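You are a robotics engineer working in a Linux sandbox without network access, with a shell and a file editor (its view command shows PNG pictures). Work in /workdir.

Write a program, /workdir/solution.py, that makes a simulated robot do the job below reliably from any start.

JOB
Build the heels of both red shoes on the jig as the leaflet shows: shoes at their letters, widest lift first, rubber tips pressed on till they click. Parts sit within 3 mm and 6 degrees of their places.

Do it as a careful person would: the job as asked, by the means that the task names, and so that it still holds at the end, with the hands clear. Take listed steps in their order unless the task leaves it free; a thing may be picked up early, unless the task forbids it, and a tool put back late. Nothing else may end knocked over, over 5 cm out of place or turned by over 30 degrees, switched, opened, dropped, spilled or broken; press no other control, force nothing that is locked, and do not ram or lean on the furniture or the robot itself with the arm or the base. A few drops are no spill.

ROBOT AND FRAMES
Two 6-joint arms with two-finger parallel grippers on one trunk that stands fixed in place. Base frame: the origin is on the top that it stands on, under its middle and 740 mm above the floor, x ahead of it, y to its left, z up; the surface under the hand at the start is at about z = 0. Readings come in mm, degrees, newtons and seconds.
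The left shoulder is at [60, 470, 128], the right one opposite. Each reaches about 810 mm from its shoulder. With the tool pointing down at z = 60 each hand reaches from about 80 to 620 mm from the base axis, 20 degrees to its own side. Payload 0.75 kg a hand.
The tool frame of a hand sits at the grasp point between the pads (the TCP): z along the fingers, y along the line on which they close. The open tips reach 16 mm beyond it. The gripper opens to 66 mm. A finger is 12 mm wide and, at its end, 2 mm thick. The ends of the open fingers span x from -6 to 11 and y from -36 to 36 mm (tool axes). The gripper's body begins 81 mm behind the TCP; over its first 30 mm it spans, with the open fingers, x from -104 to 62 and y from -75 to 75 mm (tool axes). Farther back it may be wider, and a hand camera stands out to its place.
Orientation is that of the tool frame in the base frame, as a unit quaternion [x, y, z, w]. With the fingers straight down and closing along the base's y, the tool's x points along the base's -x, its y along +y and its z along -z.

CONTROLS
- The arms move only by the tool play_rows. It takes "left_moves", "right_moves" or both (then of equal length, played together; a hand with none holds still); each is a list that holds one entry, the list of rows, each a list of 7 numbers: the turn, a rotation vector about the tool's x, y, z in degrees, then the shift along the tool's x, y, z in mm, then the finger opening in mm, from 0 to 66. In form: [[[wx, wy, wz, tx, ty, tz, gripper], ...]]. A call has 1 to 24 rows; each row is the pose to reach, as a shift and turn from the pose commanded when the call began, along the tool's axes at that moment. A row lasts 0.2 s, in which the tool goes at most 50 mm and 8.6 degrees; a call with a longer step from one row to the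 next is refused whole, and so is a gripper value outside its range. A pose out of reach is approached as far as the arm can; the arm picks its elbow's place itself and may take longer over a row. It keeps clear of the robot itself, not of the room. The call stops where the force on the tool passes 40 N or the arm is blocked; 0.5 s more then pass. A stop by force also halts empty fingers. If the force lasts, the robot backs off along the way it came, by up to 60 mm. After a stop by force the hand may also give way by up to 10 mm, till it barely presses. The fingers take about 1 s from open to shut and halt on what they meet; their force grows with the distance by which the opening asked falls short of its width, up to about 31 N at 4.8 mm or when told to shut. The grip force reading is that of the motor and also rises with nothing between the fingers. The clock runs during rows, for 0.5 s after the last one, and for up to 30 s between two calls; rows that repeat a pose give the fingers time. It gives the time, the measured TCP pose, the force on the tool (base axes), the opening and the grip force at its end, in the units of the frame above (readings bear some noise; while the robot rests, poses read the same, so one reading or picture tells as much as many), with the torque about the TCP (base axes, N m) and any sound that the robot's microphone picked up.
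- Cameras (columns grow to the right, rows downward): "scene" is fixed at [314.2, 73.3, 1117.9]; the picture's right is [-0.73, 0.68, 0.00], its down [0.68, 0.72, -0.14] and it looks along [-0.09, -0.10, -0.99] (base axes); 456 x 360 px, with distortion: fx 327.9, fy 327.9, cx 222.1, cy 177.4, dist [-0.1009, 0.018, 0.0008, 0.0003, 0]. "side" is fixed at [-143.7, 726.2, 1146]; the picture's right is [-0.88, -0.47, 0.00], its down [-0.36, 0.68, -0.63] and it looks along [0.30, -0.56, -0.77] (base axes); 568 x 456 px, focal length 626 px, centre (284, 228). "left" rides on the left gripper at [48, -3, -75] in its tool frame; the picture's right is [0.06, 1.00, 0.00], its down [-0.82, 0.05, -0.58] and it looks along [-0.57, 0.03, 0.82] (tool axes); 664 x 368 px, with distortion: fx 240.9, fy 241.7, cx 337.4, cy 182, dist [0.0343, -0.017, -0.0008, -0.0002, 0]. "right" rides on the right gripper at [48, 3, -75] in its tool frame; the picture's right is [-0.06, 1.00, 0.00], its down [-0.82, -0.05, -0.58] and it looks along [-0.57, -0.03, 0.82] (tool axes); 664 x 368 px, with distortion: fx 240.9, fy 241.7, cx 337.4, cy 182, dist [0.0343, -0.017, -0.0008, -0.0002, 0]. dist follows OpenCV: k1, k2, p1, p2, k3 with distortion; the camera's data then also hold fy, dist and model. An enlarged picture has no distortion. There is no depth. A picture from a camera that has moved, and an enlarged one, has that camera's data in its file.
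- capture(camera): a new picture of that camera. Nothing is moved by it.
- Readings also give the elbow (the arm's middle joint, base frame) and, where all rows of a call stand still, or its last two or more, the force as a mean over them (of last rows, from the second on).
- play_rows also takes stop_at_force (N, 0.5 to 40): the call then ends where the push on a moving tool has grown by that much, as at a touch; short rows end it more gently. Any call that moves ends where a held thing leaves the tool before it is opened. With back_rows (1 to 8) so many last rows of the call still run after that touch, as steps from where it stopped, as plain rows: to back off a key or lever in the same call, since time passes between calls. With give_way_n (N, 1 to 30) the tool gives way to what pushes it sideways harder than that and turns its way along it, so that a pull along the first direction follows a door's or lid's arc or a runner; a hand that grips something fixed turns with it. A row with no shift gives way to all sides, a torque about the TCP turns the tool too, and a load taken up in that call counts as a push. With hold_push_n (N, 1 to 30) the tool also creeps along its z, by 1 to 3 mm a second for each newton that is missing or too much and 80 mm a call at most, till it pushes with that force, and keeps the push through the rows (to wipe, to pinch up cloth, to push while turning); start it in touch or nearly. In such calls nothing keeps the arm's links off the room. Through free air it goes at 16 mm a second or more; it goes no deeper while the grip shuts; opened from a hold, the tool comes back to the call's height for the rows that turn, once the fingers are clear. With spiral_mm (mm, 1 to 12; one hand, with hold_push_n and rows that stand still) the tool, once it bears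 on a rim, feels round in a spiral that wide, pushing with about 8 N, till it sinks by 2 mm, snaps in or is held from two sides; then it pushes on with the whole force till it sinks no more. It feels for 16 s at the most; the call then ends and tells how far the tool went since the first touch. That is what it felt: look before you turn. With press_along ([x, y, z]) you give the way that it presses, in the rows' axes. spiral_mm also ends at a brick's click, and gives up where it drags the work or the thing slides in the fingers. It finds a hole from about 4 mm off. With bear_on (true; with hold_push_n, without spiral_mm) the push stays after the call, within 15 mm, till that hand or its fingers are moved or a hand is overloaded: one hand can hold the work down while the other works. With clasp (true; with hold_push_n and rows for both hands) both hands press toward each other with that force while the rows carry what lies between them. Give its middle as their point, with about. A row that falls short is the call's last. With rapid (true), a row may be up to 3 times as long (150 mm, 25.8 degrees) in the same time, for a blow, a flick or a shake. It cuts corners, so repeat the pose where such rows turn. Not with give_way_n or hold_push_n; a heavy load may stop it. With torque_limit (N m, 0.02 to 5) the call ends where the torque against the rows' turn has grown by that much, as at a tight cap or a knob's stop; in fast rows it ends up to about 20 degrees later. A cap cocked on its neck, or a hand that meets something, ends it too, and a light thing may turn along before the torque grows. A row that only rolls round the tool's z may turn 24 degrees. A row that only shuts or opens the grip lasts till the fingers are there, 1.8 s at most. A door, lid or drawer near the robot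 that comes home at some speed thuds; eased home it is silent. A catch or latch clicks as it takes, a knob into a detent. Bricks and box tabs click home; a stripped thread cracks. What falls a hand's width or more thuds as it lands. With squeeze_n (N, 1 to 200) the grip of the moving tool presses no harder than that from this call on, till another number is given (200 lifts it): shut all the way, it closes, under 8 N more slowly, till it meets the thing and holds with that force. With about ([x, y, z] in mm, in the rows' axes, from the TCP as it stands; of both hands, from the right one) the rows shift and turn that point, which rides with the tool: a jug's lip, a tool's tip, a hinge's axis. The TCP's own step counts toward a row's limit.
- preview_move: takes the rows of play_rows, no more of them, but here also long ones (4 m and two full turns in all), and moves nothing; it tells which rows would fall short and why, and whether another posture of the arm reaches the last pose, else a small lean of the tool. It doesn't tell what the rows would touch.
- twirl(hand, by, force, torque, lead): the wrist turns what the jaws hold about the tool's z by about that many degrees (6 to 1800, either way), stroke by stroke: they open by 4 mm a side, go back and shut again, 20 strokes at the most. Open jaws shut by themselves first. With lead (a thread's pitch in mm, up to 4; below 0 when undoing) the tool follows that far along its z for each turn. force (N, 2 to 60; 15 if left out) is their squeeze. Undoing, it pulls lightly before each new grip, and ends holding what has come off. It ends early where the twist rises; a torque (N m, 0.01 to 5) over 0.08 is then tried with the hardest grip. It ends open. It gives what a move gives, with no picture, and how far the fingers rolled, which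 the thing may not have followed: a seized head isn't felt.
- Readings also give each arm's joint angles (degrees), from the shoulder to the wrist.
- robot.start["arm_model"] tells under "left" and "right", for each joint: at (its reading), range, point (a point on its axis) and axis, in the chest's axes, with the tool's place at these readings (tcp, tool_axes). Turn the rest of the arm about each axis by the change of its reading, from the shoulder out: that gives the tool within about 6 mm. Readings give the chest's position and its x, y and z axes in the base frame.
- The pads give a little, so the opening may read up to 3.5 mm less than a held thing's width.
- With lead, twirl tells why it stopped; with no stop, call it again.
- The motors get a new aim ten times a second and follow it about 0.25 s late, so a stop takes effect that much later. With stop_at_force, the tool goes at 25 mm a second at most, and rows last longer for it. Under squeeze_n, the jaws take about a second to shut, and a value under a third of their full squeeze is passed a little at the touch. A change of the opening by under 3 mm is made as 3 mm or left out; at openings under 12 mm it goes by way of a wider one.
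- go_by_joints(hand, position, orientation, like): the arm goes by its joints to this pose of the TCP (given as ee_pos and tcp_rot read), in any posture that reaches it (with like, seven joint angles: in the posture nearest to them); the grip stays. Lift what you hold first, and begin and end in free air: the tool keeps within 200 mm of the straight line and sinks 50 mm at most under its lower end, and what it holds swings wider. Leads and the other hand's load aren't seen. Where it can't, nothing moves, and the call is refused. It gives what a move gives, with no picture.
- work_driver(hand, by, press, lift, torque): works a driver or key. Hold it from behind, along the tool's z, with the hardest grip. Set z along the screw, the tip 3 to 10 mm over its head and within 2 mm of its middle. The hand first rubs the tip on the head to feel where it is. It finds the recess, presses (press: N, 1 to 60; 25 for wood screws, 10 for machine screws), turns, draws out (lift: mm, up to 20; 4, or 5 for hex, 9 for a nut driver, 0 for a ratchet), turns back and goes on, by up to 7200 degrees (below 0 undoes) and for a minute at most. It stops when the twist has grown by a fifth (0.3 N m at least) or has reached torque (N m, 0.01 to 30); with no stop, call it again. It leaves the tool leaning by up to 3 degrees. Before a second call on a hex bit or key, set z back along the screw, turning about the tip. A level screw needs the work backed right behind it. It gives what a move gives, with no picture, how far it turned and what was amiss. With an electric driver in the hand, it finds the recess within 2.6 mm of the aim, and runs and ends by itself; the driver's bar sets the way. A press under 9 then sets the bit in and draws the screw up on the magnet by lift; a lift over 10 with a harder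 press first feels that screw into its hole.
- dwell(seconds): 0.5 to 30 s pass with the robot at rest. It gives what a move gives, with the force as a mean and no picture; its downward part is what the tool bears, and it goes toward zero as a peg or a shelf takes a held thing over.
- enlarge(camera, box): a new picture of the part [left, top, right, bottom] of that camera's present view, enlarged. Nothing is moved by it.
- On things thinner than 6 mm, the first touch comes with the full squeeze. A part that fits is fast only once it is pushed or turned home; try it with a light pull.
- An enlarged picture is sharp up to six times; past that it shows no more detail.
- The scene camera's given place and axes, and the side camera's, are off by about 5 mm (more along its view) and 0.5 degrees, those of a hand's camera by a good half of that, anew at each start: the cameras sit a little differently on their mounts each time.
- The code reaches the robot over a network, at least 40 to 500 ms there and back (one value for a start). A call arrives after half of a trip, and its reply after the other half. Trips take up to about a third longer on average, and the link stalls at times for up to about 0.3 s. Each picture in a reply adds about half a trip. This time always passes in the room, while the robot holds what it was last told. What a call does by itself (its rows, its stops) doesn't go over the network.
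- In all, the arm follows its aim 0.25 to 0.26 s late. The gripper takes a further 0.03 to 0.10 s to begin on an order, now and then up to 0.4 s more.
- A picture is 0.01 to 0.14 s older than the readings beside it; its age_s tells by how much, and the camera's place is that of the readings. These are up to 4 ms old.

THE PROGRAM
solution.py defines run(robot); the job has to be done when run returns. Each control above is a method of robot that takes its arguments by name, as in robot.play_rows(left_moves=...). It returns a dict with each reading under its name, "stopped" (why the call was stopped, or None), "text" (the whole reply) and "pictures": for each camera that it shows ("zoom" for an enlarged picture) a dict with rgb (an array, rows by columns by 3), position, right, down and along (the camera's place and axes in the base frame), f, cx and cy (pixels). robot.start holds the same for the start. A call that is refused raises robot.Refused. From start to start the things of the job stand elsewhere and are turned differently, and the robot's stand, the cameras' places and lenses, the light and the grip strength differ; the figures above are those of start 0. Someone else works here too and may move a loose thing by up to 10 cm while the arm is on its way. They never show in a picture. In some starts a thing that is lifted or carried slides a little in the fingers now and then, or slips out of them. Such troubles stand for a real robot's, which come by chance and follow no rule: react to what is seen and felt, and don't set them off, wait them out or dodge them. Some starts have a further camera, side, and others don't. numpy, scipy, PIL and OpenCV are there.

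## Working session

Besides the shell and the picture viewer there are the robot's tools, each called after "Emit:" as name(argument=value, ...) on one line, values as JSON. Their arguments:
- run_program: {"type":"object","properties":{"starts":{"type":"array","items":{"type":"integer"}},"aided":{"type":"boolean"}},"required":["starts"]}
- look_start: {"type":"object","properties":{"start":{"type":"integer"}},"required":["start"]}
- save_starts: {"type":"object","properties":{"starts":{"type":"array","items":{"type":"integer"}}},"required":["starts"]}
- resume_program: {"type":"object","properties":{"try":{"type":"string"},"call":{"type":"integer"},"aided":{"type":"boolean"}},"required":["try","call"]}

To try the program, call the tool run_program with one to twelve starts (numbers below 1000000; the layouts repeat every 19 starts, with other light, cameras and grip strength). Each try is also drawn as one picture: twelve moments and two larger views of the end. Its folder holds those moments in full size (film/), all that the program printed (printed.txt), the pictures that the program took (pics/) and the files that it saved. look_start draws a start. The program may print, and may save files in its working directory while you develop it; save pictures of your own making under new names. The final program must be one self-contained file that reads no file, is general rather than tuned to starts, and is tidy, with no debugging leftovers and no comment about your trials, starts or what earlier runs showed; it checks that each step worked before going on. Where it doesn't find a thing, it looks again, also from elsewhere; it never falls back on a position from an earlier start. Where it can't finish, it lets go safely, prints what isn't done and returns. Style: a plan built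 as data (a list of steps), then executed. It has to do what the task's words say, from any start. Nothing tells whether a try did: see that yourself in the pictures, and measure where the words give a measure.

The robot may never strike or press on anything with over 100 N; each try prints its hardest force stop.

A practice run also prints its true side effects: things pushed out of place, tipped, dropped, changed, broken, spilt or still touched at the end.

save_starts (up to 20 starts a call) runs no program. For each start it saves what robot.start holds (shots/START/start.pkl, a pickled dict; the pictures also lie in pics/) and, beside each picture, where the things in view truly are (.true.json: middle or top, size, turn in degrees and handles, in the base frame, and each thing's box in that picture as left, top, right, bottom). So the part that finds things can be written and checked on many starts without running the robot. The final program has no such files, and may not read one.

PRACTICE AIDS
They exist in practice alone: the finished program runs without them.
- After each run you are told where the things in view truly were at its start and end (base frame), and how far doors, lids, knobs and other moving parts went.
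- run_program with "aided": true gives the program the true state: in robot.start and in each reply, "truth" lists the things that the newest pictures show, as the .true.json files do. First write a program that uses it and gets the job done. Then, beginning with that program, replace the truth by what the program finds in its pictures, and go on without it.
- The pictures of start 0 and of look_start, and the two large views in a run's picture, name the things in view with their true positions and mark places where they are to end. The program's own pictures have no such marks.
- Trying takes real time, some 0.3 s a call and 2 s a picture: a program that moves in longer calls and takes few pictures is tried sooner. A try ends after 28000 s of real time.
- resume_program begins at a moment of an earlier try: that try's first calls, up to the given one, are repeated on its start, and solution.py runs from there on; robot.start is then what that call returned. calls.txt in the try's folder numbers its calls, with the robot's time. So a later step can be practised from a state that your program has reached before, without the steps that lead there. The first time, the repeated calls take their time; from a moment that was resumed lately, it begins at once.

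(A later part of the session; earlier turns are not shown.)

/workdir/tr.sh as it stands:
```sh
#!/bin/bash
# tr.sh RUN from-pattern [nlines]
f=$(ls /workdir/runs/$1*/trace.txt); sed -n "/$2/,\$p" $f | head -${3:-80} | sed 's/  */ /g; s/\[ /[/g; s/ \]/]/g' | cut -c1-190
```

Emit:
run_program(starts=[59,62,74,78,81,58,61,65,68,73,75,86], aided=false)

```text
start 59: the program ran to its end; ended at 910 s after 434 calls; force stops 0; side effects: none; picture: runs/023_start59/film.png
truly, at the start (base frame, mm): heeling jig middle [330.0, 75.0, 59.0], turned -90.0 degrees; left red shoe middle [314.0, 243.0, 67.0], turned -1.0 degrees; brown heel lift middle [338.0, 357.0, 20.0], turned 0.0 degrees; cream heel lift middle [253.0, 357.0, 20.0], turned 0.0 degrees; orange heel lift middle [423.0, 357.0, 20.0], turned 0.0 degrees; grey heel lift middle [339.0, 439.0, 20.0], turned 0.0 degrees; right red shoe middle [303.0, -77.0, 33.0], turned -147.0 degrees; brown heel lift middle [448.0, -288.0, 20.0], turned -2.0 degrees; cream heel lift middle [364.0, -285.0, 20.0], turned -2.0 degrees; orange heel lift middle [281.0, -200.0, 20.0], turned -2.0 degrees; grey heel lift middle [366.0, -203.0, 20.0], turned -2.0 degrees; rubber heel tip middle [424.0, 439.0, 20.0], turned 0.0 degrees; rubber heel tip middle [279.0, -282.0, 20.0], turned -2.0 degrees; right heel parts board middle [368.0, -191.0, 51.0], turned -92.0 degrees; left heel parts board middle [340.0, 345.0, 51.0], turned -90.0 degrees; leaflet middle [636.0, 131.0, 133.0], turned -93.0 degrees
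truly, at the end (base frame, mm): heeling jig middle [330.0, 75.0, 59.0], turned -90.0 degrees; left red shoe middle [330.0, 128.0, 89.0], turned 0.0 degrees; brown heel lift middle [245.0, 127.0, 115.0], turned 0.0 degrees; cream heel lift middle [245.0, 127.0, 122.0], turned 0.0 degrees; orange heel lift middle [245.0, 128.0, 129.0], turned 0.0 degrees; grey heel lift middle [245.0, 128.0, 136.0], turned 0.0 degrees; right red shoe middle [330.0, 22.0, 89.0], turned 0.0 degrees; brown heel lift middle [245.0, 22.0, 115.0], turned 0.0 degrees; cream heel lift middle [245.0, 23.0, 122.0], turned 0.0 degrees; orange heel lift middle [245.0, 23.0, 129.0], turned 0.0 degrees; grey heel lift middle [245.0, 23.0, 136.0], turned 0.0 degrees; rubber heel tip middle [245.0, 127.0, 144.0], turned 0.0 degrees; rubber heel tip middle [245.0, 23.0, 144.0], turned 0.0 degrees; left heel parts board middle [340.0, 345.0, 51.0], turned -90.0 degrees; right heel parts board middle [369.0, -191.0, 51.0], turned -92.0 degrees; duster middle [264.0, 605.0, 19.0], its own corners [[333.0, 650.0, 1.0], [312.0, 576.0, 18.0], [174.0, 554.0, 1.0], [177.0, 636.0, 11.0]], 24% lying open
Both heels are built.

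start 62: the program ran to its end; ended at 847 s after 386 calls; force stops 0; side effects: none; picture: runs/023_start62/film.png
truly, at the start (base frame, mm): heeling jig middle [330.0, 75.0, 59.0], turned -90.0 degrees; left red shoe middle [339.0, 266.0, 73.0], turned -1.0 degrees; brown heel lift middle [339.0, 366.0, 20.0], turned -1.0 degrees; cream heel lift middle [254.0, 368.0, 20.0], turned -1.0 degrees; orange heel lift middle [424.0, 364.0, 20.0], turned -1.0 degrees; grey heel lift middle [341.0, 448.0, 20.0], turned -1.0 degrees; right red shoe middle [305.0, -87.0, 36.0], turned 10.0 degrees; brown heel lift middle [460.0, -279.0, 20.0], turned 3.0 degrees; cream heel lift middle [376.0, -284.0, 20.0], turned 3.0 degrees; orange heel lift middle [286.0, -207.0, 20.0], turned 3.0 degrees; grey heel lift middle [371.0, -202.0, 20.0], turned 3.0 degrees; rubber heel tip middle [427.0, 446.0, 20.0], turned -1.0 degrees; rubber heel tip middle [291.0, -288.0, 20.0], turned 3.0 degrees; right heel parts board middle [372.0, -190.0, 51.0], turned -87.0 degrees; left heel parts board middle [341.0, 354.0, 51.0], turned -91.0 degrees; leaflet middle [639.0, -2.0, 133.0], turned -89.0 degrees
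truly, at the end (base frame, mm): heeling jig middle [330.0, 75.0, 59.0], turned -90.0 degrees; left red shoe middle [330.0, 128.0, 89.0], turned 0.0 degrees; brown heel lift middle [245.0, 127.0, 115.0], turned 0.0 degrees; cream heel lift middle [245.0, 127.0, 122.0], turned 0.0 degrees; orange heel lift middle [245.0, 128.0, 129.0], turned 1.0 degrees; grey heel lift middle [245.0, 127.0, 136.0], turned -1.0 degrees; right red shoe middle [330.0, 22.0, 89.0], turned 0.0 degrees; brown heel lift middle [245.0, 23.0, 115.0], turned 0.0 degrees; cream heel lift middle [245.0, 23.0, 122.0], turned 0.0 degrees; orange heel lift middle [245.0, 23.0, 129.0], turned 0.0 degrees; grey heel lift middle [245.0, 23.0, 136.0], turned 0.0 degrees; rubber heel tip middle [245.0, 127.0, 144.0], turned 0.0 degrees; rubber heel tip middle [245.0, 23.0, 144.0], turned 0.0 degrees; left heel parts board middle [341.0, 354.0, 51.0], turned -91.0 degrees; right heel parts board middle [372.0, -190.0, 51.0], turned -87.0 degrees; duster middle [264.0, 605.0, 19.0], its own corners [[333.0, 650.0, 1.0], [312.0, 576.0, 18.0], [174.0, 554.0, 1.0], [177.0, 636.0, 11.0]], 24% lying open
Both heels are built.

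start 74: the program ran to its end; ended at 803 s after 381 calls; force stops 0; side effects: none; picture: runs/023_start74/film.png
truly, at the start (base frame, mm): heeling jig middle [330.0, -25.0, 59.0], turned -90.0 degrees; left red shoe middle [346.0, 168.0, 73.0], turned 3.0 degrees; brown heel lift middle [339.0, 267.0, 20.0], turned 3.0 degrees; cream heel lift middle [254.0, 262.0, 20.0], turned 3.0 degrees; orange heel lift middle [424.0, 271.0, 20.0], turned 3.0 degrees; grey heel lift middle [335.0, 348.0, 20.0], turned 3.0 degrees; right red shoe middle [257.0, -166.0, 29.0], turned -158.0 degrees; brown heel lift middle [421.0, -403.0, 20.0], turned 1.0 degrees; cream heel lift middle [336.0, -404.0, 20.0], turned 1.0 degrees; orange heel lift middle [250.0, -323.0, 20.0], turned 1.0 degrees; grey heel lift middle [335.0, -322.0, 20.0], turned 1.0 degrees; rubber heel tip middle [420.0, 353.0, 20.0], turned 3.0 degrees; rubber heel tip middle [252.0, -405.0, 20.0], turned 1.0 degrees; right heel parts board middle [337.0, -310.0, 51.0], turned -89.0 degrees; duster middle [264.0, 505.0, 19.0], its own corners [[333.0, 550.0, 1.0], [312.0, 476.0, 18.0], [174.0, 454.0, 1.0], [177.0, 536.0, 11.0]], 24% lying open; lasting pin middle [492.0, 670.0, 26.0], turned -90.0 degrees
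truly, at the end (base frame, mm): heeling jig middle [330.0, -25.0, 59.0], turned -90.0 degrees; left red shoe middle [330.0, 28.0, 89.0], turned 0.0 degrees; brown heel lift middle [245.0, 26.0, 115.0], turned 0.0 degrees; cream heel lift middle [245.0, 26.0, 122.0], turned 0.0 degrees; orange heel lift middle [245.0, 27.0, 129.0], turned 0.0 degrees; grey heel lift middle [245.0, 27.0, 136.0], turned 0.0 degrees; right red shoe middle [330.0, -78.0, 89.0], turned 0.0 degrees; brown heel lift middle [245.0, -76.0, 115.0], turned -1.0 degrees; cream heel lift middle [245.0, -76.0, 122.0], turned -1.0 degrees; orange heel lift middle [245.0, -77.0, 129.0], turned 0.0 degrees; grey heel lift middle [245.0, -77.0, 136.0], turned 0.0 degrees; rubber heel tip middle [245.0, 26.0, 144.0], turned 0.0 degrees; rubber heel tip middle [245.0, -77.0, 144.0], turned 0.0 degrees; right heel parts board middle [337.0, -310.0, 51.0], turned -89.0 degrees; left heel parts board middle [342.0, 255.0, 51.0], turned -87.0 degrees; duster middle [264.0, 505.0, 19.0], its own corners [[333.0, 550.0, 1.0], [312.0, 476.0, 18.0], [174.0, 454.0, 1.0], [177.0, 536.0, 11.0]], 24% lying open
Both heels are built.

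start 78: the program ran to its end; ended at 190 s after 62 calls; force stops 1, the hardest at 45 N; side effects: none; picture: runs/023_start78/film.png
truly, at the start (base frame, mm): heeling jig middle [330.0, 75.0, 59.0], turned -90.0 degrees; left red shoe middle [314.0, 243.0, 67.0], turned -1.0 degrees; brown heel lift middle [338.0, 357.0, 20.0], turned 0.0 degrees; cream heel lift middle [253.0, 357.0, 20.0], turned 0.0 degrees; orange heel lift middle [423.0, 357.0, 20.0], turned 0.0 degrees; grey heel lift middle [338.0, 439.0, 20.0], turned 0.0 degrees; right red shoe middle [303.0, -77.0, 33.0], turned -147.0 degrees; brown heel lift middle [449.0, -287.0, 20.0], turned -2.0 degrees; cream heel lift middle [364.0, -285.0, 20.0], turned -2.0 degrees; orange heel lift middle [281.0, -200.0, 20.0], turned -2.0 degrees; grey heel lift middle [366.0, -203.0, 20.0], turned -2.0 degrees; rubber heel tip middle [423.0, 439.0, 20.0], turned 0.0 degrees; rubber heel tip middle [279.0, -282.0, 20.0], turned -2.0 degrees; right heel parts board middle [368.0, -191.0, 51.0], turned -92.0 degrees; left heel parts board middle [340.0, 345.0, 51.0], turned -90.0 degrees; leaflet middle [636.0, 131.0, 133.0], turned -93.0 degrees
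truly, at the end (base frame, mm): heeling jig middle [330.0, 75.0, 59.0], turned -90.0 degrees; left red shoe middle [314.0, 243.0, 67.0], turned -1.0 degrees; brown heel lift middle [338.0, 357.0, 20.0], turned 0.0 degrees; cream heel lift middle [253.0, 357.0, 20.0], turned 0.0 degrees; orange heel lift middle [423.0, 357.0, 20.0], turned 0.0 degrees; grey heel lift middle [338.0, 439.0, 20.0], turned 0.0 degrees; right red shoe middle [305.0, -88.0, 37.0], turned -151.0 degrees; brown heel lift middle [449.0, -287.0, 20.0], turned -1.0 degrees; cream heel lift middle [365.0, -285.0, 20.0], turned -1.0 degrees; orange heel lift middle [282.0, -201.0, 20.0], turned -1.0 degrees; grey heel lift middle [367.0, -203.0, 20.0], turned -1.0 degrees; rubber heel tip middle [423.0, 439.0, 20.0], turned 0.0 degrees; rubber heel tip middle [280.0, -283.0, 20.0], turned -1.0 degrees; left heel parts board middle [340.0, 345.0, 51.0], turned -90.0 degrees; right heel parts board middle [369.0, -191.0, 51.0], turned -91.0 degrees; duster middle [264.0, 605.0, 19.0], its own corners [[333.0, 650.0, 1.0], [312.0, 576.0, 18.0], [174.0, 554.0, 1.0], [177.0, 636.0, 11.0]], 24% lying open
Stopped: the right arm was out of reach
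Not done: set the right shoe on the jig; set the left shoe on the jig; put the brown lift on the right shoe; put the brown lift on the left shoe; put the cream lift on the right shoe; put the cream lift on the left shoe; put the orange lift on the right shoe; put the orange lift on the left shoe; put the grey lift on the right shoe; put the grey lift on the left shoe; put the rubber tip on the right shoe; press the right tip home; put the rubber tip on the left shoe; press the left tip home; make sure of the left shoe; make sure of the right shoe

start 81: the program ran to its end; ended at 727 s after 368 calls; force stops 0; side effects: none; picture: runs/023_start81/film.png
truly, at the start (base frame, mm): heeling jig middle [330.0, 75.0, 59.0], turned -90.0 degrees; left red shoe middle [339.0, 266.0, 73.0], turned -1.0 degrees; brown heel lift middle [339.0, 366.0, 20.0], turned -1.0 degrees; cream heel lift middle [254.0, 368.0, 20.0], turned -1.0 degrees; orange heel lift middle [424.0, 364.0, 20.0], turned -1.0 degrees; grey heel lift middle [341.0, 448.0, 20.0], turned -1.0 degrees; right red shoe middle [305.0, -87.0, 36.0], turned 10.0 degrees; brown heel lift middle [460.0, -279.0, 20.0], turned 3.0 degrees; cream heel lift middle [376.0, -284.0, 20.0], turned 3.0 degrees; orange heel lift middle [286.0, -207.0, 20.0], turned 3.0 degrees; grey heel lift middle [371.0, -202.0, 20.0], turned 3.0 degrees; rubber heel tip middle [427.0, 446.0, 20.0], turned -1.0 degrees; rubber heel tip middle [291.0, -288.0, 20.0], turned 3.0 degrees; right heel parts board middle [372.0, -190.0, 51.0], turned -87.0 degrees; left heel parts board middle [341.0, 354.0, 51.0], turned -91.0 degrees; leaflet middle [639.0, -2.0, 133.0], turned -89.0 degrees
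truly, at the end (base frame, mm): heeling jig middle [330.0, 75.0, 59.0], turned -90.0 degrees; left red shoe middle [330.0, 128.0, 89.0], turned 0.0 degrees; brown heel lift middle [245.0, 126.0, 115.0], turned 0.0 degrees; cream heel lift middle [245.0, 126.0, 122.0], turned 0.0 degrees; orange heel lift middle [245.0, 127.0, 129.0], turned 0.0 degrees; grey heel lift middle [246.0, 126.0, 136.0], turned 0.0 degrees; right red shoe middle [330.0, 22.0, 89.0], turned 0.0 degrees; brown heel lift middle [245.0, 23.0, 115.0], turned 0.0 degrees; cream heel lift middle [245.0, 23.0, 122.0], turned 0.0 degrees; orange heel lift middle [245.0, 23.0, 129.0], turned 0.0 degrees; grey heel lift middle [245.0, 23.0, 136.0], turned 0.0 degrees; rubber heel tip middle [245.0, 127.0, 144.0], turned 0.0 degrees; rubber heel tip middle [245.0, 23.0, 144.0], turned 0.0 degrees; left heel parts board middle [341.0, 354.0, 51.0], turned -91.0 degrees; right heel parts board middle [372.0, -190.0, 51.0], turned -87.0 degrees; duster middle [264.0, 605.0, 19.0], its own corners [[333.0, 650.0, 1.0], [312.0, 576.0, 18.0], [174.0, 554.0, 1.0], [177.0, 636.0, 11.0]], 24% lying open
Both heels are built.

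start 58: the program ran to its end; ended at 712 s after 361 calls; force stops 0; side effects: none; picture: runs/023_start58/film.png
truly, at the start (base frame, mm): heeling jig middle [330.0, 75.0, 59.0], turned -90.0 degrees; left red shoe middle [343.0, 246.0, 73.0], turned -2.0 degrees; brown heel lift middle [345.0, 345.0, 20.0], turned -2.0 degrees; cream heel lift middle [260.0, 349.0, 20.0], turned -2.0 degrees; orange heel lift middle [430.0, 342.0, 20.0], turned -2.0 degrees; grey heel lift middle [349.0, 427.0, 20.0], turned -2.0 degrees; right red shoe middle [327.0, -114.0, 73.0], turned 7.0 degrees; brown heel lift middle [432.0, -283.0, 20.0], turned 7.0 degrees; cream heel lift middle [348.0, -294.0, 20.0], turned 7.0 degrees; orange heel lift middle [253.0, -223.0, 20.0], turned 7.0 degrees; grey heel lift middle [338.0, -212.0, 20.0], turned 7.0 degrees; rubber heel tip middle [434.0, 424.0, 20.0], turned -2.0 degrees; rubber heel tip middle [264.0, -304.0, 20.0], turned 7.0 degrees; right heel parts board middle [338.0, -200.0, 51.0], turned -83.0 degrees; leaflet middle [614.0, -8.0, 133.0], turned -94.0 degrees; left heel parts board middle [346.0, 333.0, 51.0], turned -92.0 degrees
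truly, at the end (base frame, mm): heeling jig middle [330.0, 75.0, 59.0], turned -90.0 degrees; left red shoe middle [330.0, 128.0, 89.0], turned 0.0 degrees; brown heel lift middle [245.0, 127.0, 115.0], turned 0.0 degrees; cream heel lift middle [245.0, 128.0, 122.0], turned 0.0 degrees; orange heel lift middle [245.0, 128.0, 129.0], turned 0.0 degrees; grey heel lift middle [245.0, 128.0, 136.0], turned 0.0 degrees; right red shoe middle [330.0, 22.0, 89.0], turned 0.0 degrees; brown heel lift middle [245.0, 23.0, 115.0], turned 0.0 degrees; cream heel lift middle [245.0, 23.0, 122.0], turned 0.0 degrees; orange heel lift middle [245.0, 22.0, 129.0], turned 0.0 degrees; grey heel lift middle [245.0, 23.0, 136.0], turned -1.0 degrees; rubber heel tip middle [245.0, 127.0, 144.0], turned 0.0 degrees; rubber heel tip middle [245.0, 23.0, 144.0], turned 0.0 degrees; left heel parts board middle [346.0, 334.0, 51.0], turned -92.0 degrees; right heel parts board middle [338.0, -200.0, 51.0], turned -83.0 degrees; duster middle [264.0, 605.0, 19.0], its own corners [[333.0, 650.0, 1.0], [312.0, 576.0, 18.0], [174.0, 554.0, 1.0], [177.0, 636.0, 11.0]], 24% lying open
Both heels are built.

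start 61: the program ran to its end; ended at 717 s after 325 calls; force stops 0; side effects: none; picture: runs/023_start61/film.png
truly, at the start (base frame, mm): heeling jig middle [330.0, -25.0, 59.0], turned -90.0 degrees; left red shoe middle [336.0, 157.0, 73.0], turned -2.0 degrees; brown heel lift middle [337.0, 257.0, 20.0], turned -2.0 degrees; cream heel lift middle [252.0, 259.0, 20.0], turned -2.0 degrees; orange heel lift middle [422.0, 254.0, 20.0], turned -2.0 degrees; grey heel lift middle [340.0, 338.0, 20.0], turned -2.0 degrees; right red shoe middle [333.0, -214.0, 73.0], turned 1.0 degrees; brown heel lift middle [420.0, -394.0, 20.0], turned 1.0 degrees; cream heel lift middle [335.0, -395.0, 20.0], turned 1.0 degrees; orange heel lift middle [249.0, -315.0, 20.0], turned 1.0 degrees; grey heel lift middle [334.0, -313.0, 20.0], turned 1.0 degrees; rubber heel tip middle [425.0, 336.0, 20.0], turned -2.0 degrees; rubber heel tip middle [250.0, -397.0, 20.0], turned 1.0 degrees; duster middle [264.0, 505.0, 19.0], its own corners [[333.0, 550.0, 1.0], [312.0, 476.0, 18.0], [174.0, 454.0, 1.0], [177.0, 536.0, 11.0]], 24% lying open; right heel parts board middle [335.0, -301.0, 51.0], turned -89.0 degrees; lasting pin middle [492.0, 670.0, 26.0], turned -90.0 degrees
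truly, at the end (base frame, mm): heeling jig middle [330.0, -25.0, 59.0], turned -90.0 degrees; left red shoe middle [330.0, 28.0, 89.0], turned 0.0 degrees; brown heel lift middle [245.0, 28.0, 115.0], turned 0.0 degrees; cream heel lift middle [245.0, 28.0, 122.0], turned 0.0 degrees; orange heel lift middle [245.0, 28.0, 129.0], turned 0.0 degrees; grey heel lift middle [245.0, 28.0, 136.0], turned 0.0 degrees; right red shoe middle [330.0, -78.0, 89.0], turned 0.0 degrees; brown heel lift middle [245.0, -77.0, 115.0], turned 0.0 degrees; cream heel lift middle [245.0, -76.0, 122.0], turned 0.0 degrees; orange heel lift middle [245.0, -77.0, 129.0], turned 0.0 degrees; grey heel lift middle [245.0, -77.0, 136.0], turned 0.0 degrees; rubber heel tip middle [245.0, 27.0, 144.0], turned 0.0 degrees; rubber heel tip middle [245.0, -77.0, 144.0], turned 0.0 degrees; right heel parts board middle [335.0, -301.0, 51.0], turned -89.0 degrees; left heel parts board middle [339.0, 245.0, 51.0], turned -92.0 degrees; duster middle [264.0, 505.0, 19.0], its own corners [[333.0, 550.0, 1.0], [312.0, 476.0, 18.0], [174.0, 454.0, 1.0], [177.0, 536.0, 11.0]], 24% lying open
Both heels are built.

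start 65: the program ran to its end; ended at 689 s after 353 calls; force stops 0; side effects: none; picture: runs/023_start65/film.png
truly, at the start (base frame, mm): heeling jig middle [330.0, 25.0, 59.0], turned -90.0 degrees; left red shoe middle [340.0, 208.0, 73.0], turned 0.0 degrees; brown heel lift middle [338.0, 307.0, 20.0], turned 0.0 degrees; cream heel lift middle [253.0, 307.0, 20.0], turned 0.0 degrees; orange heel lift middle [423.0, 307.0, 20.0], turned 0.0 degrees; grey heel lift middle [338.0, 389.0, 20.0], turned 0.0 degrees; right red shoe middle [346.0, -142.0, 73.0], turned -2.0 degrees; brown heel lift middle [424.0, -326.0, 20.0], turned -2.0 degrees; cream heel lift middle [339.0, -323.0, 20.0], turned -2.0 degrees; orange heel lift middle [257.0, -238.0, 20.0], turned -2.0 degrees; grey heel lift middle [342.0, -241.0, 20.0], turned -2.0 degrees; rubber heel tip middle [424.0, 389.0, 20.0], turned 0.0 degrees; rubber heel tip middle [254.0, -320.0, 20.0], turned -2.0 degrees; right heel parts board middle [344.0, -229.0, 51.0], turned -92.0 degrees; left heel parts board middle [340.0, 295.0, 51.0], turned -90.0 degrees; leaflet middle [618.0, 92.0, 133.0], turned -94.0 degrees
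truly, at the end (base frame, mm): heeling jig middle [330.0, 25.0, 59.0], turned -90.0 degrees; left red shoe middle [330.0, 78.0, 89.0], turned 0.0 degrees; brown heel lift middle [245.0, 77.0, 115.0], turned -1.0 degrees; cream heel lift middle [245.0, 77.0, 122.0], turned 0.0 degrees; orange heel lift middle [245.0, 77.0, 129.0], turned 0.0 degrees; grey heel lift middle [245.0, 77.0, 136.0], turned 0.0 degrees; right red shoe middle [330.0, -28.0, 89.0], turned 0.0 degrees; brown heel lift middle [245.0, -27.0, 115.0], turned 0.0 degrees; cream heel lift middle [245.0, -28.0, 122.0], turned 0.0 degrees; orange heel lift middle [245.0, -28.0, 129.0], turned 0.0 degrees; grey heel lift middle [245.0, -28.0, 136.0], turned 0.0 degrees; rubber heel tip middle [245.0, 77.0, 144.0], turned 0.0 degrees; rubber heel tip middle [245.0, -27.0, 144.0], turned 1.0 degrees; left heel parts board middle [340.0, 295.0, 51.0], turned -90.0 degrees; right heel parts board middle [344.0, -229.0, 51.0], turned -92.0 degrees; duster middle [264.0, 555.0, 19.0], its own corners [[333.0, 600.0, 1.0], [312.0, 526.0, 18.0], [174.0, 504.0, 1.0], [177.0, 586.0, 11.0]], 24% lying open
Both heels are built.

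start 68: the program ran to its end; ended at 904 s after 410 calls; force stops 0; side effects: none; picture: runs/023_start68/film.png
truly, at the start (base frame, mm): heeling jig middle [330.0, 75.0, 59.0], turned -90.0 degrees; left red shoe middle [329.0, 279.0, 73.0], turned -5.0 degrees; brown heel lift middle [336.0, 378.0, 20.0], turned -5.0 degrees; cream heel lift middle [251.0, 386.0, 20.0], turned -5.0 degrees; orange heel lift middle [421.0, 371.0, 20.0], turned -5.0 degrees; grey heel lift middle [344.0, 460.0, 20.0], turned -5.0 degrees; right red shoe middle [340.0, -105.0, 73.0], turned 6.0 degrees; brown heel lift middle [441.0, -277.0, 20.0], turned 6.0 degrees; cream heel lift middle [356.0, -285.0, 20.0], turned 6.0 degrees; orange heel lift middle [264.0, -212.0, 20.0], turned 6.0 degrees; grey heel lift middle [348.0, -204.0, 20.0], turned 6.0 degrees; rubber heel tip middle [428.0, 452.0, 20.0], turned -5.0 degrees; rubber heel tip middle [272.0, -294.0, 20.0], turned 6.0 degrees; right heel parts board middle [349.0, -192.0, 51.0], turned -84.0 degrees; leaflet middle [624.0, 59.0, 133.0], turned -96.0 degrees; left heel parts board middle [337.0, 366.0, 51.0], turned -95.0 degrees
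truly, at the end (base frame, mm): heeling jig middle [330.0, 75.0, 59.0], turned -90.0 degrees; left red shoe middle [330.0, 128.0, 89.0], turned 0.0 degrees; brown heel lift middle [245.0, 127.0, 115.0], turned 1.0 degrees; cream heel lift middle [245.0, 127.0, 122.0], turned 1.0 degrees; orange heel lift middle [245.0, 127.0, 129.0], turned 1.0 degrees; grey heel lift middle [245.0, 127.0, 136.0], turned 1.0 degrees; right red shoe middle [330.0, 23.0, 89.0], turned 0.0 degrees; brown heel lift middle [244.0, 23.0, 115.0], turned 0.0 degrees; cream heel lift middle [244.0, 23.0, 122.0], turned 0.0 degrees; orange heel lift middle [244.0, 24.0, 129.0], turned 0.0 degrees; grey heel lift middle [245.0, 23.0, 136.0], turned 0.0 degrees; rubber heel tip middle [245.0, 127.0, 144.0], turned 1.0 degrees; rubber heel tip middle [245.0, 23.0, 144.0], turned 0.0 degrees; left heel parts board middle [337.0, 366.0, 51.0], turned -95.0 degrees; right heel parts board middle [349.0, -192.0, 51.0], turned -84.0 degrees; duster middle [264.0, 605.0, 19.0], its own corners [[333.0, 650.0, 1.0], [312.0, 576.0, 18.0], [174.0, 554.0, 1.0], [177.0, 636.0, 11.0]], 24% lying open
Both heels are built.

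start 73: the program ran to its end; ended at 789 s after 344 calls; force stops 0; side effects: none; picture: runs/023_start73/film.png
truly, at the start (base frame, mm): heeling jig middle [330.0, 25.0, 59.0], turned -90.0 degrees; left red shoe middle [347.0, 225.0, 73.0], turned 3.0 degrees; brown heel lift middle [340.0, 324.0, 20.0], turned 3.0 degrees; cream heel lift middle [255.0, 319.0, 20.0], turned 3.0 degrees; orange heel lift middle [425.0, 329.0, 20.0], turned 3.0 degrees; grey heel lift middle [335.0, 406.0, 20.0], turned 3.0 degrees; right red shoe middle [340.0, -158.0, 73.0], turned 0.0 degrees; brown heel lift middle [423.0, -339.0, 20.0], turned 0.0 degrees; cream heel lift middle [338.0, -339.0, 20.0], turned 0.0 degrees; orange heel lift middle [253.0, -257.0, 20.0], turned 0.0 degrees; grey heel lift middle [339.0, -257.0, 20.0], turned 0.0 degrees; rubber heel tip middle [420.0, 411.0, 20.0], turned 3.0 degrees; rubber heel tip middle [254.0, -339.0, 20.0], turned 0.0 degrees; right heel parts board middle [340.0, -245.0, 51.0], turned -90.0 degrees; leaflet middle [605.0, -48.0, 133.0], turned -86.0 degrees; left heel parts board middle [342.0, 312.0, 51.0], turned -87.0 degrees
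truly, at the end (base frame, mm): heeling jig middle [330.0, 25.0, 59.0], turned -90.0 degrees; left red shoe middle [330.0, 78.0, 89.0], turned 0.0 degrees; brown heel lift middle [245.0, 77.0, 115.0], turned 0.0 degrees; cream heel lift middle [245.0, 77.0, 122.0], turned 0.0 degrees; orange heel lift middle [245.0, 77.0, 129.0], turned 0.0 degrees; grey heel lift middle [245.0, 77.0, 136.0], turned 1.0 degrees; right red shoe middle [330.0, -28.0, 89.0], turned 0.0 degrees; brown heel lift middle [245.0, -27.0, 115.0], turned -1.0 degrees; cream heel lift middle [245.0, -27.0, 122.0], turned 1.0 degrees; orange heel lift middle [245.0, -27.0, 129.0], turned 0.0 degrees; grey heel lift middle [245.0, -27.0, 136.0], turned 0.0 degrees; rubber heel tip middle [245.0, 77.0, 144.0], turned -1.0 degrees; rubber heel tip middle [245.0, -27.0, 144.0], turned 0.0 degrees; left heel parts board middle [342.0, 311.0, 51.0], turned -87.0 degrees; right heel parts board middle [340.0, -244.0, 51.0], turned -90.0 degrees; duster middle [264.0, 555.0, 19.0], its own corners [[333.0, 600.0, 1.0], [312.0, 526.0, 18.0], [174.0, 504.0, 1.0], [177.0, 586.0, 11.0]], 24% lying open
Both heels are built.

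start 75: the program ran to its end; ended at 763 s after 391 calls; force stops 0; side effects: none; picture: runs/023_start75/film.png
truly, at the start (base frame, mm): heeling jig middle [330.0, 75.0, 59.0], turned -90.0 degrees; left red shoe middle [326.0, 258.0, 73.0], turned -9.0 degrees; brown heel lift middle [340.0, 357.0, 20.0], turned -9.0 degrees; cream heel lift middle [256.0, 370.0, 20.0], turned -9.0 degrees; orange heel lift middle [424.0, 344.0, 20.0], turned -9.0 degrees; grey heel lift middle [352.0, 438.0, 20.0], turned -9.0 degrees; right red shoe middle [325.0, -110.0, 73.0], turned 7.0 degrees; brown heel lift middle [428.0, -281.0, 20.0], turned 7.0 degrees; cream heel lift middle [344.0, -291.0, 20.0], turned 7.0 degrees; orange heel lift middle [250.0, -219.0, 20.0], turned 7.0 degrees; grey heel lift middle [335.0, -209.0, 20.0], turned 7.0 degrees; rubber heel tip middle [436.0, 425.0, 20.0], turned -9.0 degrees; rubber heel tip middle [260.0, -300.0, 20.0], turned 7.0 degrees; right heel parts board middle [335.0, -197.0, 51.0], turned -83.0 degrees; left heel parts board middle [339.0, 345.0, 51.0], turned -99.0 degrees; leaflet middle [602.0, 53.0, 133.0], turned -91.0 degrees
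truly, at the end (base frame, mm): heeling jig middle [330.0, 75.0, 59.0], turned -90.0 degrees; left red shoe middle [330.0, 128.0, 89.0], turned 0.0 degrees; brown heel lift middle [245.0, 127.0, 115.0], turned 0.0 degrees; cream heel lift middle [245.0, 128.0, 122.0], turned 1.0 degrees; orange heel lift middle [245.0, 128.0, 129.0], turned 0.0 degrees; grey heel lift middle [245.0, 128.0, 136.0], turned 0.0 degrees; right red shoe middle [330.0, 23.0, 89.0], turned 0.0 degrees; brown heel lift middle [245.0, 23.0, 115.0], turned -1.0 degrees; cream heel lift middle [245.0, 23.0, 122.0], turned 0.0 degrees; orange heel lift middle [245.0, 23.0, 129.0], turned 0.0 degrees; grey heel lift middle [245.0, 23.0, 136.0], turned 0.0 degrees; rubber heel tip middle [245.0, 127.0, 144.0], turned 0.0 degrees; rubber heel tip middle [245.0, 23.0, 144.0], turned -2.0 degrees; left heel parts board middle [339.0, 344.0, 51.0], turned -99.0 degrees; right heel parts board middle [335.0, -197.0, 51.0], turned -83.0 degrees; duster middle [264.0, 605.0, 19.0], its own corners [[333.0, 650.0, 1.0], [312.0, 576.0, 18.0], [174.0, 554.0, 1.0], [177.0, 636.0, 11.0]], 24% lying open
Both heels are built.

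start 86: the program ran to its end; ended at 663 s after 330 calls; force stops 0; side effects: none; picture: runs/023_start86/film.png
truly, at the start (base frame, mm): heeling jig middle [330.0, -25.0, 59.0], turned -90.0 degrees; left red shoe middle [347.0, 159.0, 73.0], turned -1.0 degrees; brown heel lift middle [347.0, 258.0, 20.0], turned -1.0 degrees; cream heel lift middle [262.0, 260.0, 20.0], turned -1.0 degrees; orange heel lift middle [432.0, 256.0, 20.0], turned -1.0 degrees; grey heel lift middle [349.0, 340.0, 20.0], turned -1.0 degrees; right red shoe middle [344.0, -206.0, 73.0], turned 3.0 degrees; brown heel lift middle [437.0, -383.0, 20.0], turned 3.0 degrees; cream heel lift middle [352.0, -387.0, 20.0], turned 3.0 degrees; orange heel lift middle [263.0, -310.0, 20.0], turned 3.0 degrees; grey heel lift middle [348.0, -305.0, 20.0], turned 3.0 degrees; rubber heel tip middle [434.0, 338.0, 20.0], turned -1.0 degrees; rubber heel tip middle [267.0, -392.0, 20.0], turned 3.0 degrees; right heel parts board middle [349.0, -293.0, 51.0], turned -87.0 degrees; duster middle [264.0, 505.0, 19.0], its own corners [[333.0, 550.0, 1.0], [312.0, 476.0, 18.0], [174.0, 454.0, 1.0], [177.0, 536.0, 11.0]], 24% lying open; lasting pin middle [492.0, 670.0, 26.0], turned -90.0 degrees
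truly, at the end (base frame, mm): heeling jig middle [330.0, -25.0, 59.0], turned -90.0 degrees; left red shoe middle [330.0, 28.0, 89.0], turned 0.0 degrees; brown heel lift middle [245.0, 28.0, 115.0], turned 0.0 degrees; cream heel lift middle [245.0, 27.0, 122.0], turned 0.0 degrees; orange heel lift middle [244.0, 28.0, 129.0], turned 0.0 degrees; grey heel lift middle [245.0, 27.0, 136.0], turned 0.0 degrees; right red shoe middle [330.0, -78.0, 89.0], turned 0.0 degrees; brown heel lift middle [245.0, -77.0, 115.0], turned -1.0 degrees; cream heel lift middle [245.0, -77.0, 122.0], turned 0.0 degrees; orange heel lift middle [245.0, -78.0, 129.0], turned 0.0 degrees; grey heel lift middle [245.0, -78.0, 136.0], turned 0.0 degrees; rubber heel tip middle [245.0, 27.0, 144.0], turned 0.0 degrees; rubber heel tip middle [245.0, -77.0, 144.0], turned 0.0 degrees; right heel parts board middle [349.0, -293.0, 51.0], turned -87.0 degrees; left heel parts board middle [349.0, 246.0, 51.0], turned -91.0 degrees; duster middle [264.0, 505.0, 19.0], its own corners [[333.0, 550.0, 1.0], [312.0, 476.0, 18.0], [174.0, 454.0, 1.0], [177.0, 536.0, 11.0]], 24% lying open
Both heels are built.
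```

```bash
cd /workdir && grep SETBACK runs/023_*/trace.txt | cut -c6-120; ./tr.sh 023_start78 'STEP set the right' 75 | cut -c1-175
```

```text
023_start58/trace.txt:SETBACK the right cream lift did not go on call 157
023_start59/trace.txt:SETBACK the right shoe does not sit on the jig call 81
023_start59/trace.txt:SETBACK the right shoe is not in the fingers call 90
023_start62/trace.txt:SETBACK the right shoe is not where it was call 29
023_start62/trace.txt:SETBACK the right rubber tip does not sit on the pins call 308
023_start68/trace.txt:SETBACK the right grey lift did not go on call 273
023_start74/trace.txt:SETBACK the left rubber tip does not sit on the pins call 346
023_start75/trace.txt:SETBACK the right rubber tip does not sit on the pins call 303
023_start78/trace.txt:SETBACK the right arm was stopped in row 10 (right hand): the force on the tool passed its li
023_start78/trace.txt:SETBACK the right arm was out of reach call 43
023_start78/trace.txt:SETBACK the right arm was out of reach call 45
023_start78/trace.txt:SETBACK the right arm was out of reach call 47
023_start78/trace.txt:SETBACK the right arm was out of reach call 49
023_start78/trace.txt:SETBACK the right arm was out of reach call 51
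STEP set the right shoe on the jig call 23
 play right 6 t76 [302. -109.1 226.1] ypr[0.1 0. -0.5] trail [0.1 -3.4 1.5] F [-2.9 -6. -2.7] w 66.0 
PIC 8 right call 25 tool [302.5 -108.9 226.2] ypr[-0. -0. -0.5] cpu 43
 - right shoe n104 sup0.38 sur3 col0.59
 - right shoe n136 sup0.23 sur3 col0.62
 - right shoe n83 sup0.43 sur11 col0.66
 - right shoe n111 sup0.37 sur2 col0.52
 - right shoe n100 sup0.24 sur5 col0.68
 + right shoe n78 sup0.68 sur2 col0.54 in room [369.8 -11.1 35.1] ypr[-145.2 1. 67.] sd [0.2 0.3 0.7 1.4 1.9 1.2]
 == hunt True
 == grasp [85.5 9. -6.] ypr[0. -31. -90.]
 play right 63 t104 [324. -94.9 117.6] ypr[-174. -10.4 -20.4] trail [4. -0.7 5.5] F [1.3 0.4 2.1] w 66.0 
PIC 9 right call 29 tool [323.2 -95.9 117.9] ypr[-174.1 -10.4 -20.4] cpu 56
 + right shoe n45 sup0.89 sur30 col0.27 in room [370.1 -17.9 47.9] ypr[-146. 3.4 66.8] sd [0.3 0.2 0.3 1.2 0.9 1.1]
 play right 10 t107 [312.1 -91.4 93.5] ypr[-175. -8.6 -21.9] trail [4.4 -0.2 4.4] F [0. -1.2 1.7] w 66.0 
PIC 10 right call 31 tool [311.2 -92. 93.5] ypr[-174.9 -8.5 -22.] cpu 57
 + right shoe n39 sup0.97 sur2 col0.22 in room [370.1 -18.2 48.1] ypr[-146.1 3.5 66.8] sd [0.3 0.2 0.2 1.1 0.7 1.]
 play right 13 t111 [305.2 -76.7 60.1] ypr[-175.1 -8.4 -22.3] trail [6.9 -2.6 15.8] F [-4.5 -11.7 17.4] w 66.0 
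 play right 3 t112 [305.3 -76.6 60.1] ypr[-175. -8.5 -22.4] trail [7.8 -3.7 19.5] F [-5.3 -13.7 22.7] w 66.0 
 == advance 12.0 miss [2.2 -2.7 11.5]
PIC 11 right call 34 tool [304.3 -77.3 60.1] ypr[-175. -8.4 -22.5] cpu 58
 + right shoe n34 sup0.97 sur1 col0.21 WIDE5 in room [369.3 -15. 46.1] ypr[-145.7 3.4 64.9] sd [1.4 0.2 0.2 1.2 1. 1.5]
 play right 1 t115 [305.9 -69.5 58.5] ypr[-174.9 -7.8 -23.6] trail [8.1 4. 18.1] F [-2.7 -4.1 15.4] w 54.8 
 play right 12 t118 [305.4 -71.7 130.8] ypr[-175. -7.2 -23.5] trail [0.3 -5.4 -16.7] F [1.4 0. -5.9] w 54.8 
 play right 64 t132 [95.7 -201.8 72.6] ypr[90.8 -10.5 -21.1] trail [-1.4 0.8 1.4] F [-1. 0.5 -0.5] w 54.7 
SETBACK the right arm was stopped in row 10 (right hand): the force on the tool passed its limit at 45 N (the readings are from after the stop); the commanded pose is now the 
 play right 10 t135 [98.5 -197.6 52.] ypr[91.3 -11.1 -21.7] trail [0. 0. 0.] F [-0.3 0.7 1.2] w 54.7 stopped in row 10 (right hand): the force on the tool passed its limit at 
STEP set the right shoe on the jig call 40
PIC 12 right call 41 tool [97.5 -197.6 52.1] ypr[91.3 -11.2 -21.7] cpu 58
 + right shoe n33 sup0.88 sur8 col0.21 in hand [-72.4 -48.3 -21.6] ypr[30.7 1.1 90.6] sd [1.2 0.3 0.2 0.6 0.9 1.2]
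 - left board n45 sup0.33 sur0 col0.15
SETBACK the right arm was out of reach call 43
 play right 60 t147 [307.5 -13.5 276.1] ypr[48.8 -10.9 -126.3] trail [-8.9 4.3 -4.9] F [-2.7 -6.9 -1.9] w 54.7 
STEP set the right shoe on the jig call 43
PIC 13 right call 44 tool [307.8 -13.8 276.2] ypr[48.8 -10.9 -126.3] cpu 60
 + right shoe n33 sup0.94 sur2 col0.08 in hand [-72.3 -48.6 -21.6] ypr[30.7 1. 90.] sd [1. 0.3 0.2 0.5 0.8 1.]
SETBACK the right arm was out of reach call 45
 play right 20 t150 [301. -15.2 276.9] ypr[50.3 -14.8 -127.7] trail [-10.2 2.9 -6.6] F [-1.3 -8.7 -2.] w 54.7 
STEP set the right shoe on the jig call 45
PIC 14 right call 46 tool [301.2 -15.6 277.2] ypr[50.2 -14.8 -127.7] cpu 61
 + right shoe n33 sup0.91 sur0 col0.13 in hand [-72.2 -48.8 -21.7] ypr[30.7 1.1 89.7] sd [0.9 0.3 0.2 0.5 0.8 0.9]
SETBACK the right arm was out of reach call 47
 play right 20 t152 [295.4 -14.8 273.3] ypr[50.1 -15. -127.] trail [-12. 1.1 -8.7] F [0.5 1.5 -2.] w 54.7 
STEP set the right shoe on the jig call 47
PIC 15 right call 48 tool [296. -15.1 273.6] ypr[50.2 -15. -127.] cpu 62
 + right shoe n33 sup0.91 sur0 col0.11 in hand [-72.2 -48.8 -21.6] ypr[30.8 1.1 89.7] sd [0.8 0.3 0.2 0.5 0.7 0.9]
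SETBACK the right arm was out of reach call 49
 play right 20 t155 [297. -16.6 266.6] ypr[50.6 -16.4 -124.3] trail [-13. -0.4 -8.2] F [-1.2 -9. -1.4] w 54.7 
STEP set the right shoe on the jig call 49
PIC 16 right call 50 tool [297.1 -17.2 267.5] ypr[50.6 -16.5 -124.3] cpu 63
 + right shoe n33 sup0.91 sur0 col0.10 in hand [-72.2 -48.7 -21.5] ypr[30.8 1.1 89.7] sd [0.7 0.3 0.2 0.5 0.7 0.8]
SETBACK the right arm was out of reach call 51
 play right 20 t157 [290.8 -15.6 273.8] ypr[49.5 -15.3 -127.4] trail [-13.4 -1.4 -8.7] F [0.3 3.5 -3.4] w 54.7 
 play right 57 t170 [303.4 -73.5 96.7] ypr[-174.9 -4.6 -25.5] trail [-5.1 4.9 -4.1] F [-0.6 0.6 -0.9] w 54.6 
 play right 11 t173 [304.9 -76.6 60.1] ypr[-175.3 -8.9 -22.6] trail [-4.5 5.7 -4.1] F [-5. -4.3 1.6] w 54.6 
 == advance 0.4 miss [0.7 1.1 0.4]
 play right 4 t175 [308.3 -92.4 76.4] ypr[-175.3 -10.5 -21.5] trail [-8. 2.9 -20.5] F [0.3 0.4 -7.4] w 54.6 
 play right 1 t176 [309.4 -91.2 82.4] ypr[-175.1 -10.2 -22.] trail [-6.8 4.2 -14.6] F [1.3 0.3 -2.8] w 65.6 
 play right 51 t188 [273.6 -339. 233.7] ypr[-2.5 0.7 1.] trail [-14.8 -0.5 -19.7] F [3.3 2.2 1.3] w 65.6 
 play left 1 t188 [252.8 390.9 212.8] ypr[2.5 -3. -4.3] trail [-0.8 -0.2 -0.7] F [0.4 0. 0.1] w 66.0 
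 play left 5 t190 [289.9 333.2 235.8] ypr[0. 0.5 0.5] trail [-2. 2.6 -1.3] F [-2.7 2.5 -1.7] w 66.0 
right bias [-0.2 -0.3 0.3 2.9 -3.3 1.1] mount [-0.1 0.2 0.3 0.4 -2.8 2.7] fingers [-0.2 -0.3 -0.1 0.9 -0.4 -0.3] stand [0.1 -0. -0. -0.8 -5.4 -0.2] lag [-1.5 2. -4.1 0.1 6.7 0
left bias [-2.1 -0. -0.4 3.2 2.6 0.5] mount [0.2 -0.1 -0.1 0.5 2.8 -1.3] fingers [-0. -0.1 -0. -0.1 -0. 0.] stand [-0.1 0.1 -0. 2.4 0.2 1.4] lag [0.2 0.7 -0. -0.8 0.2 0.2] sla
```

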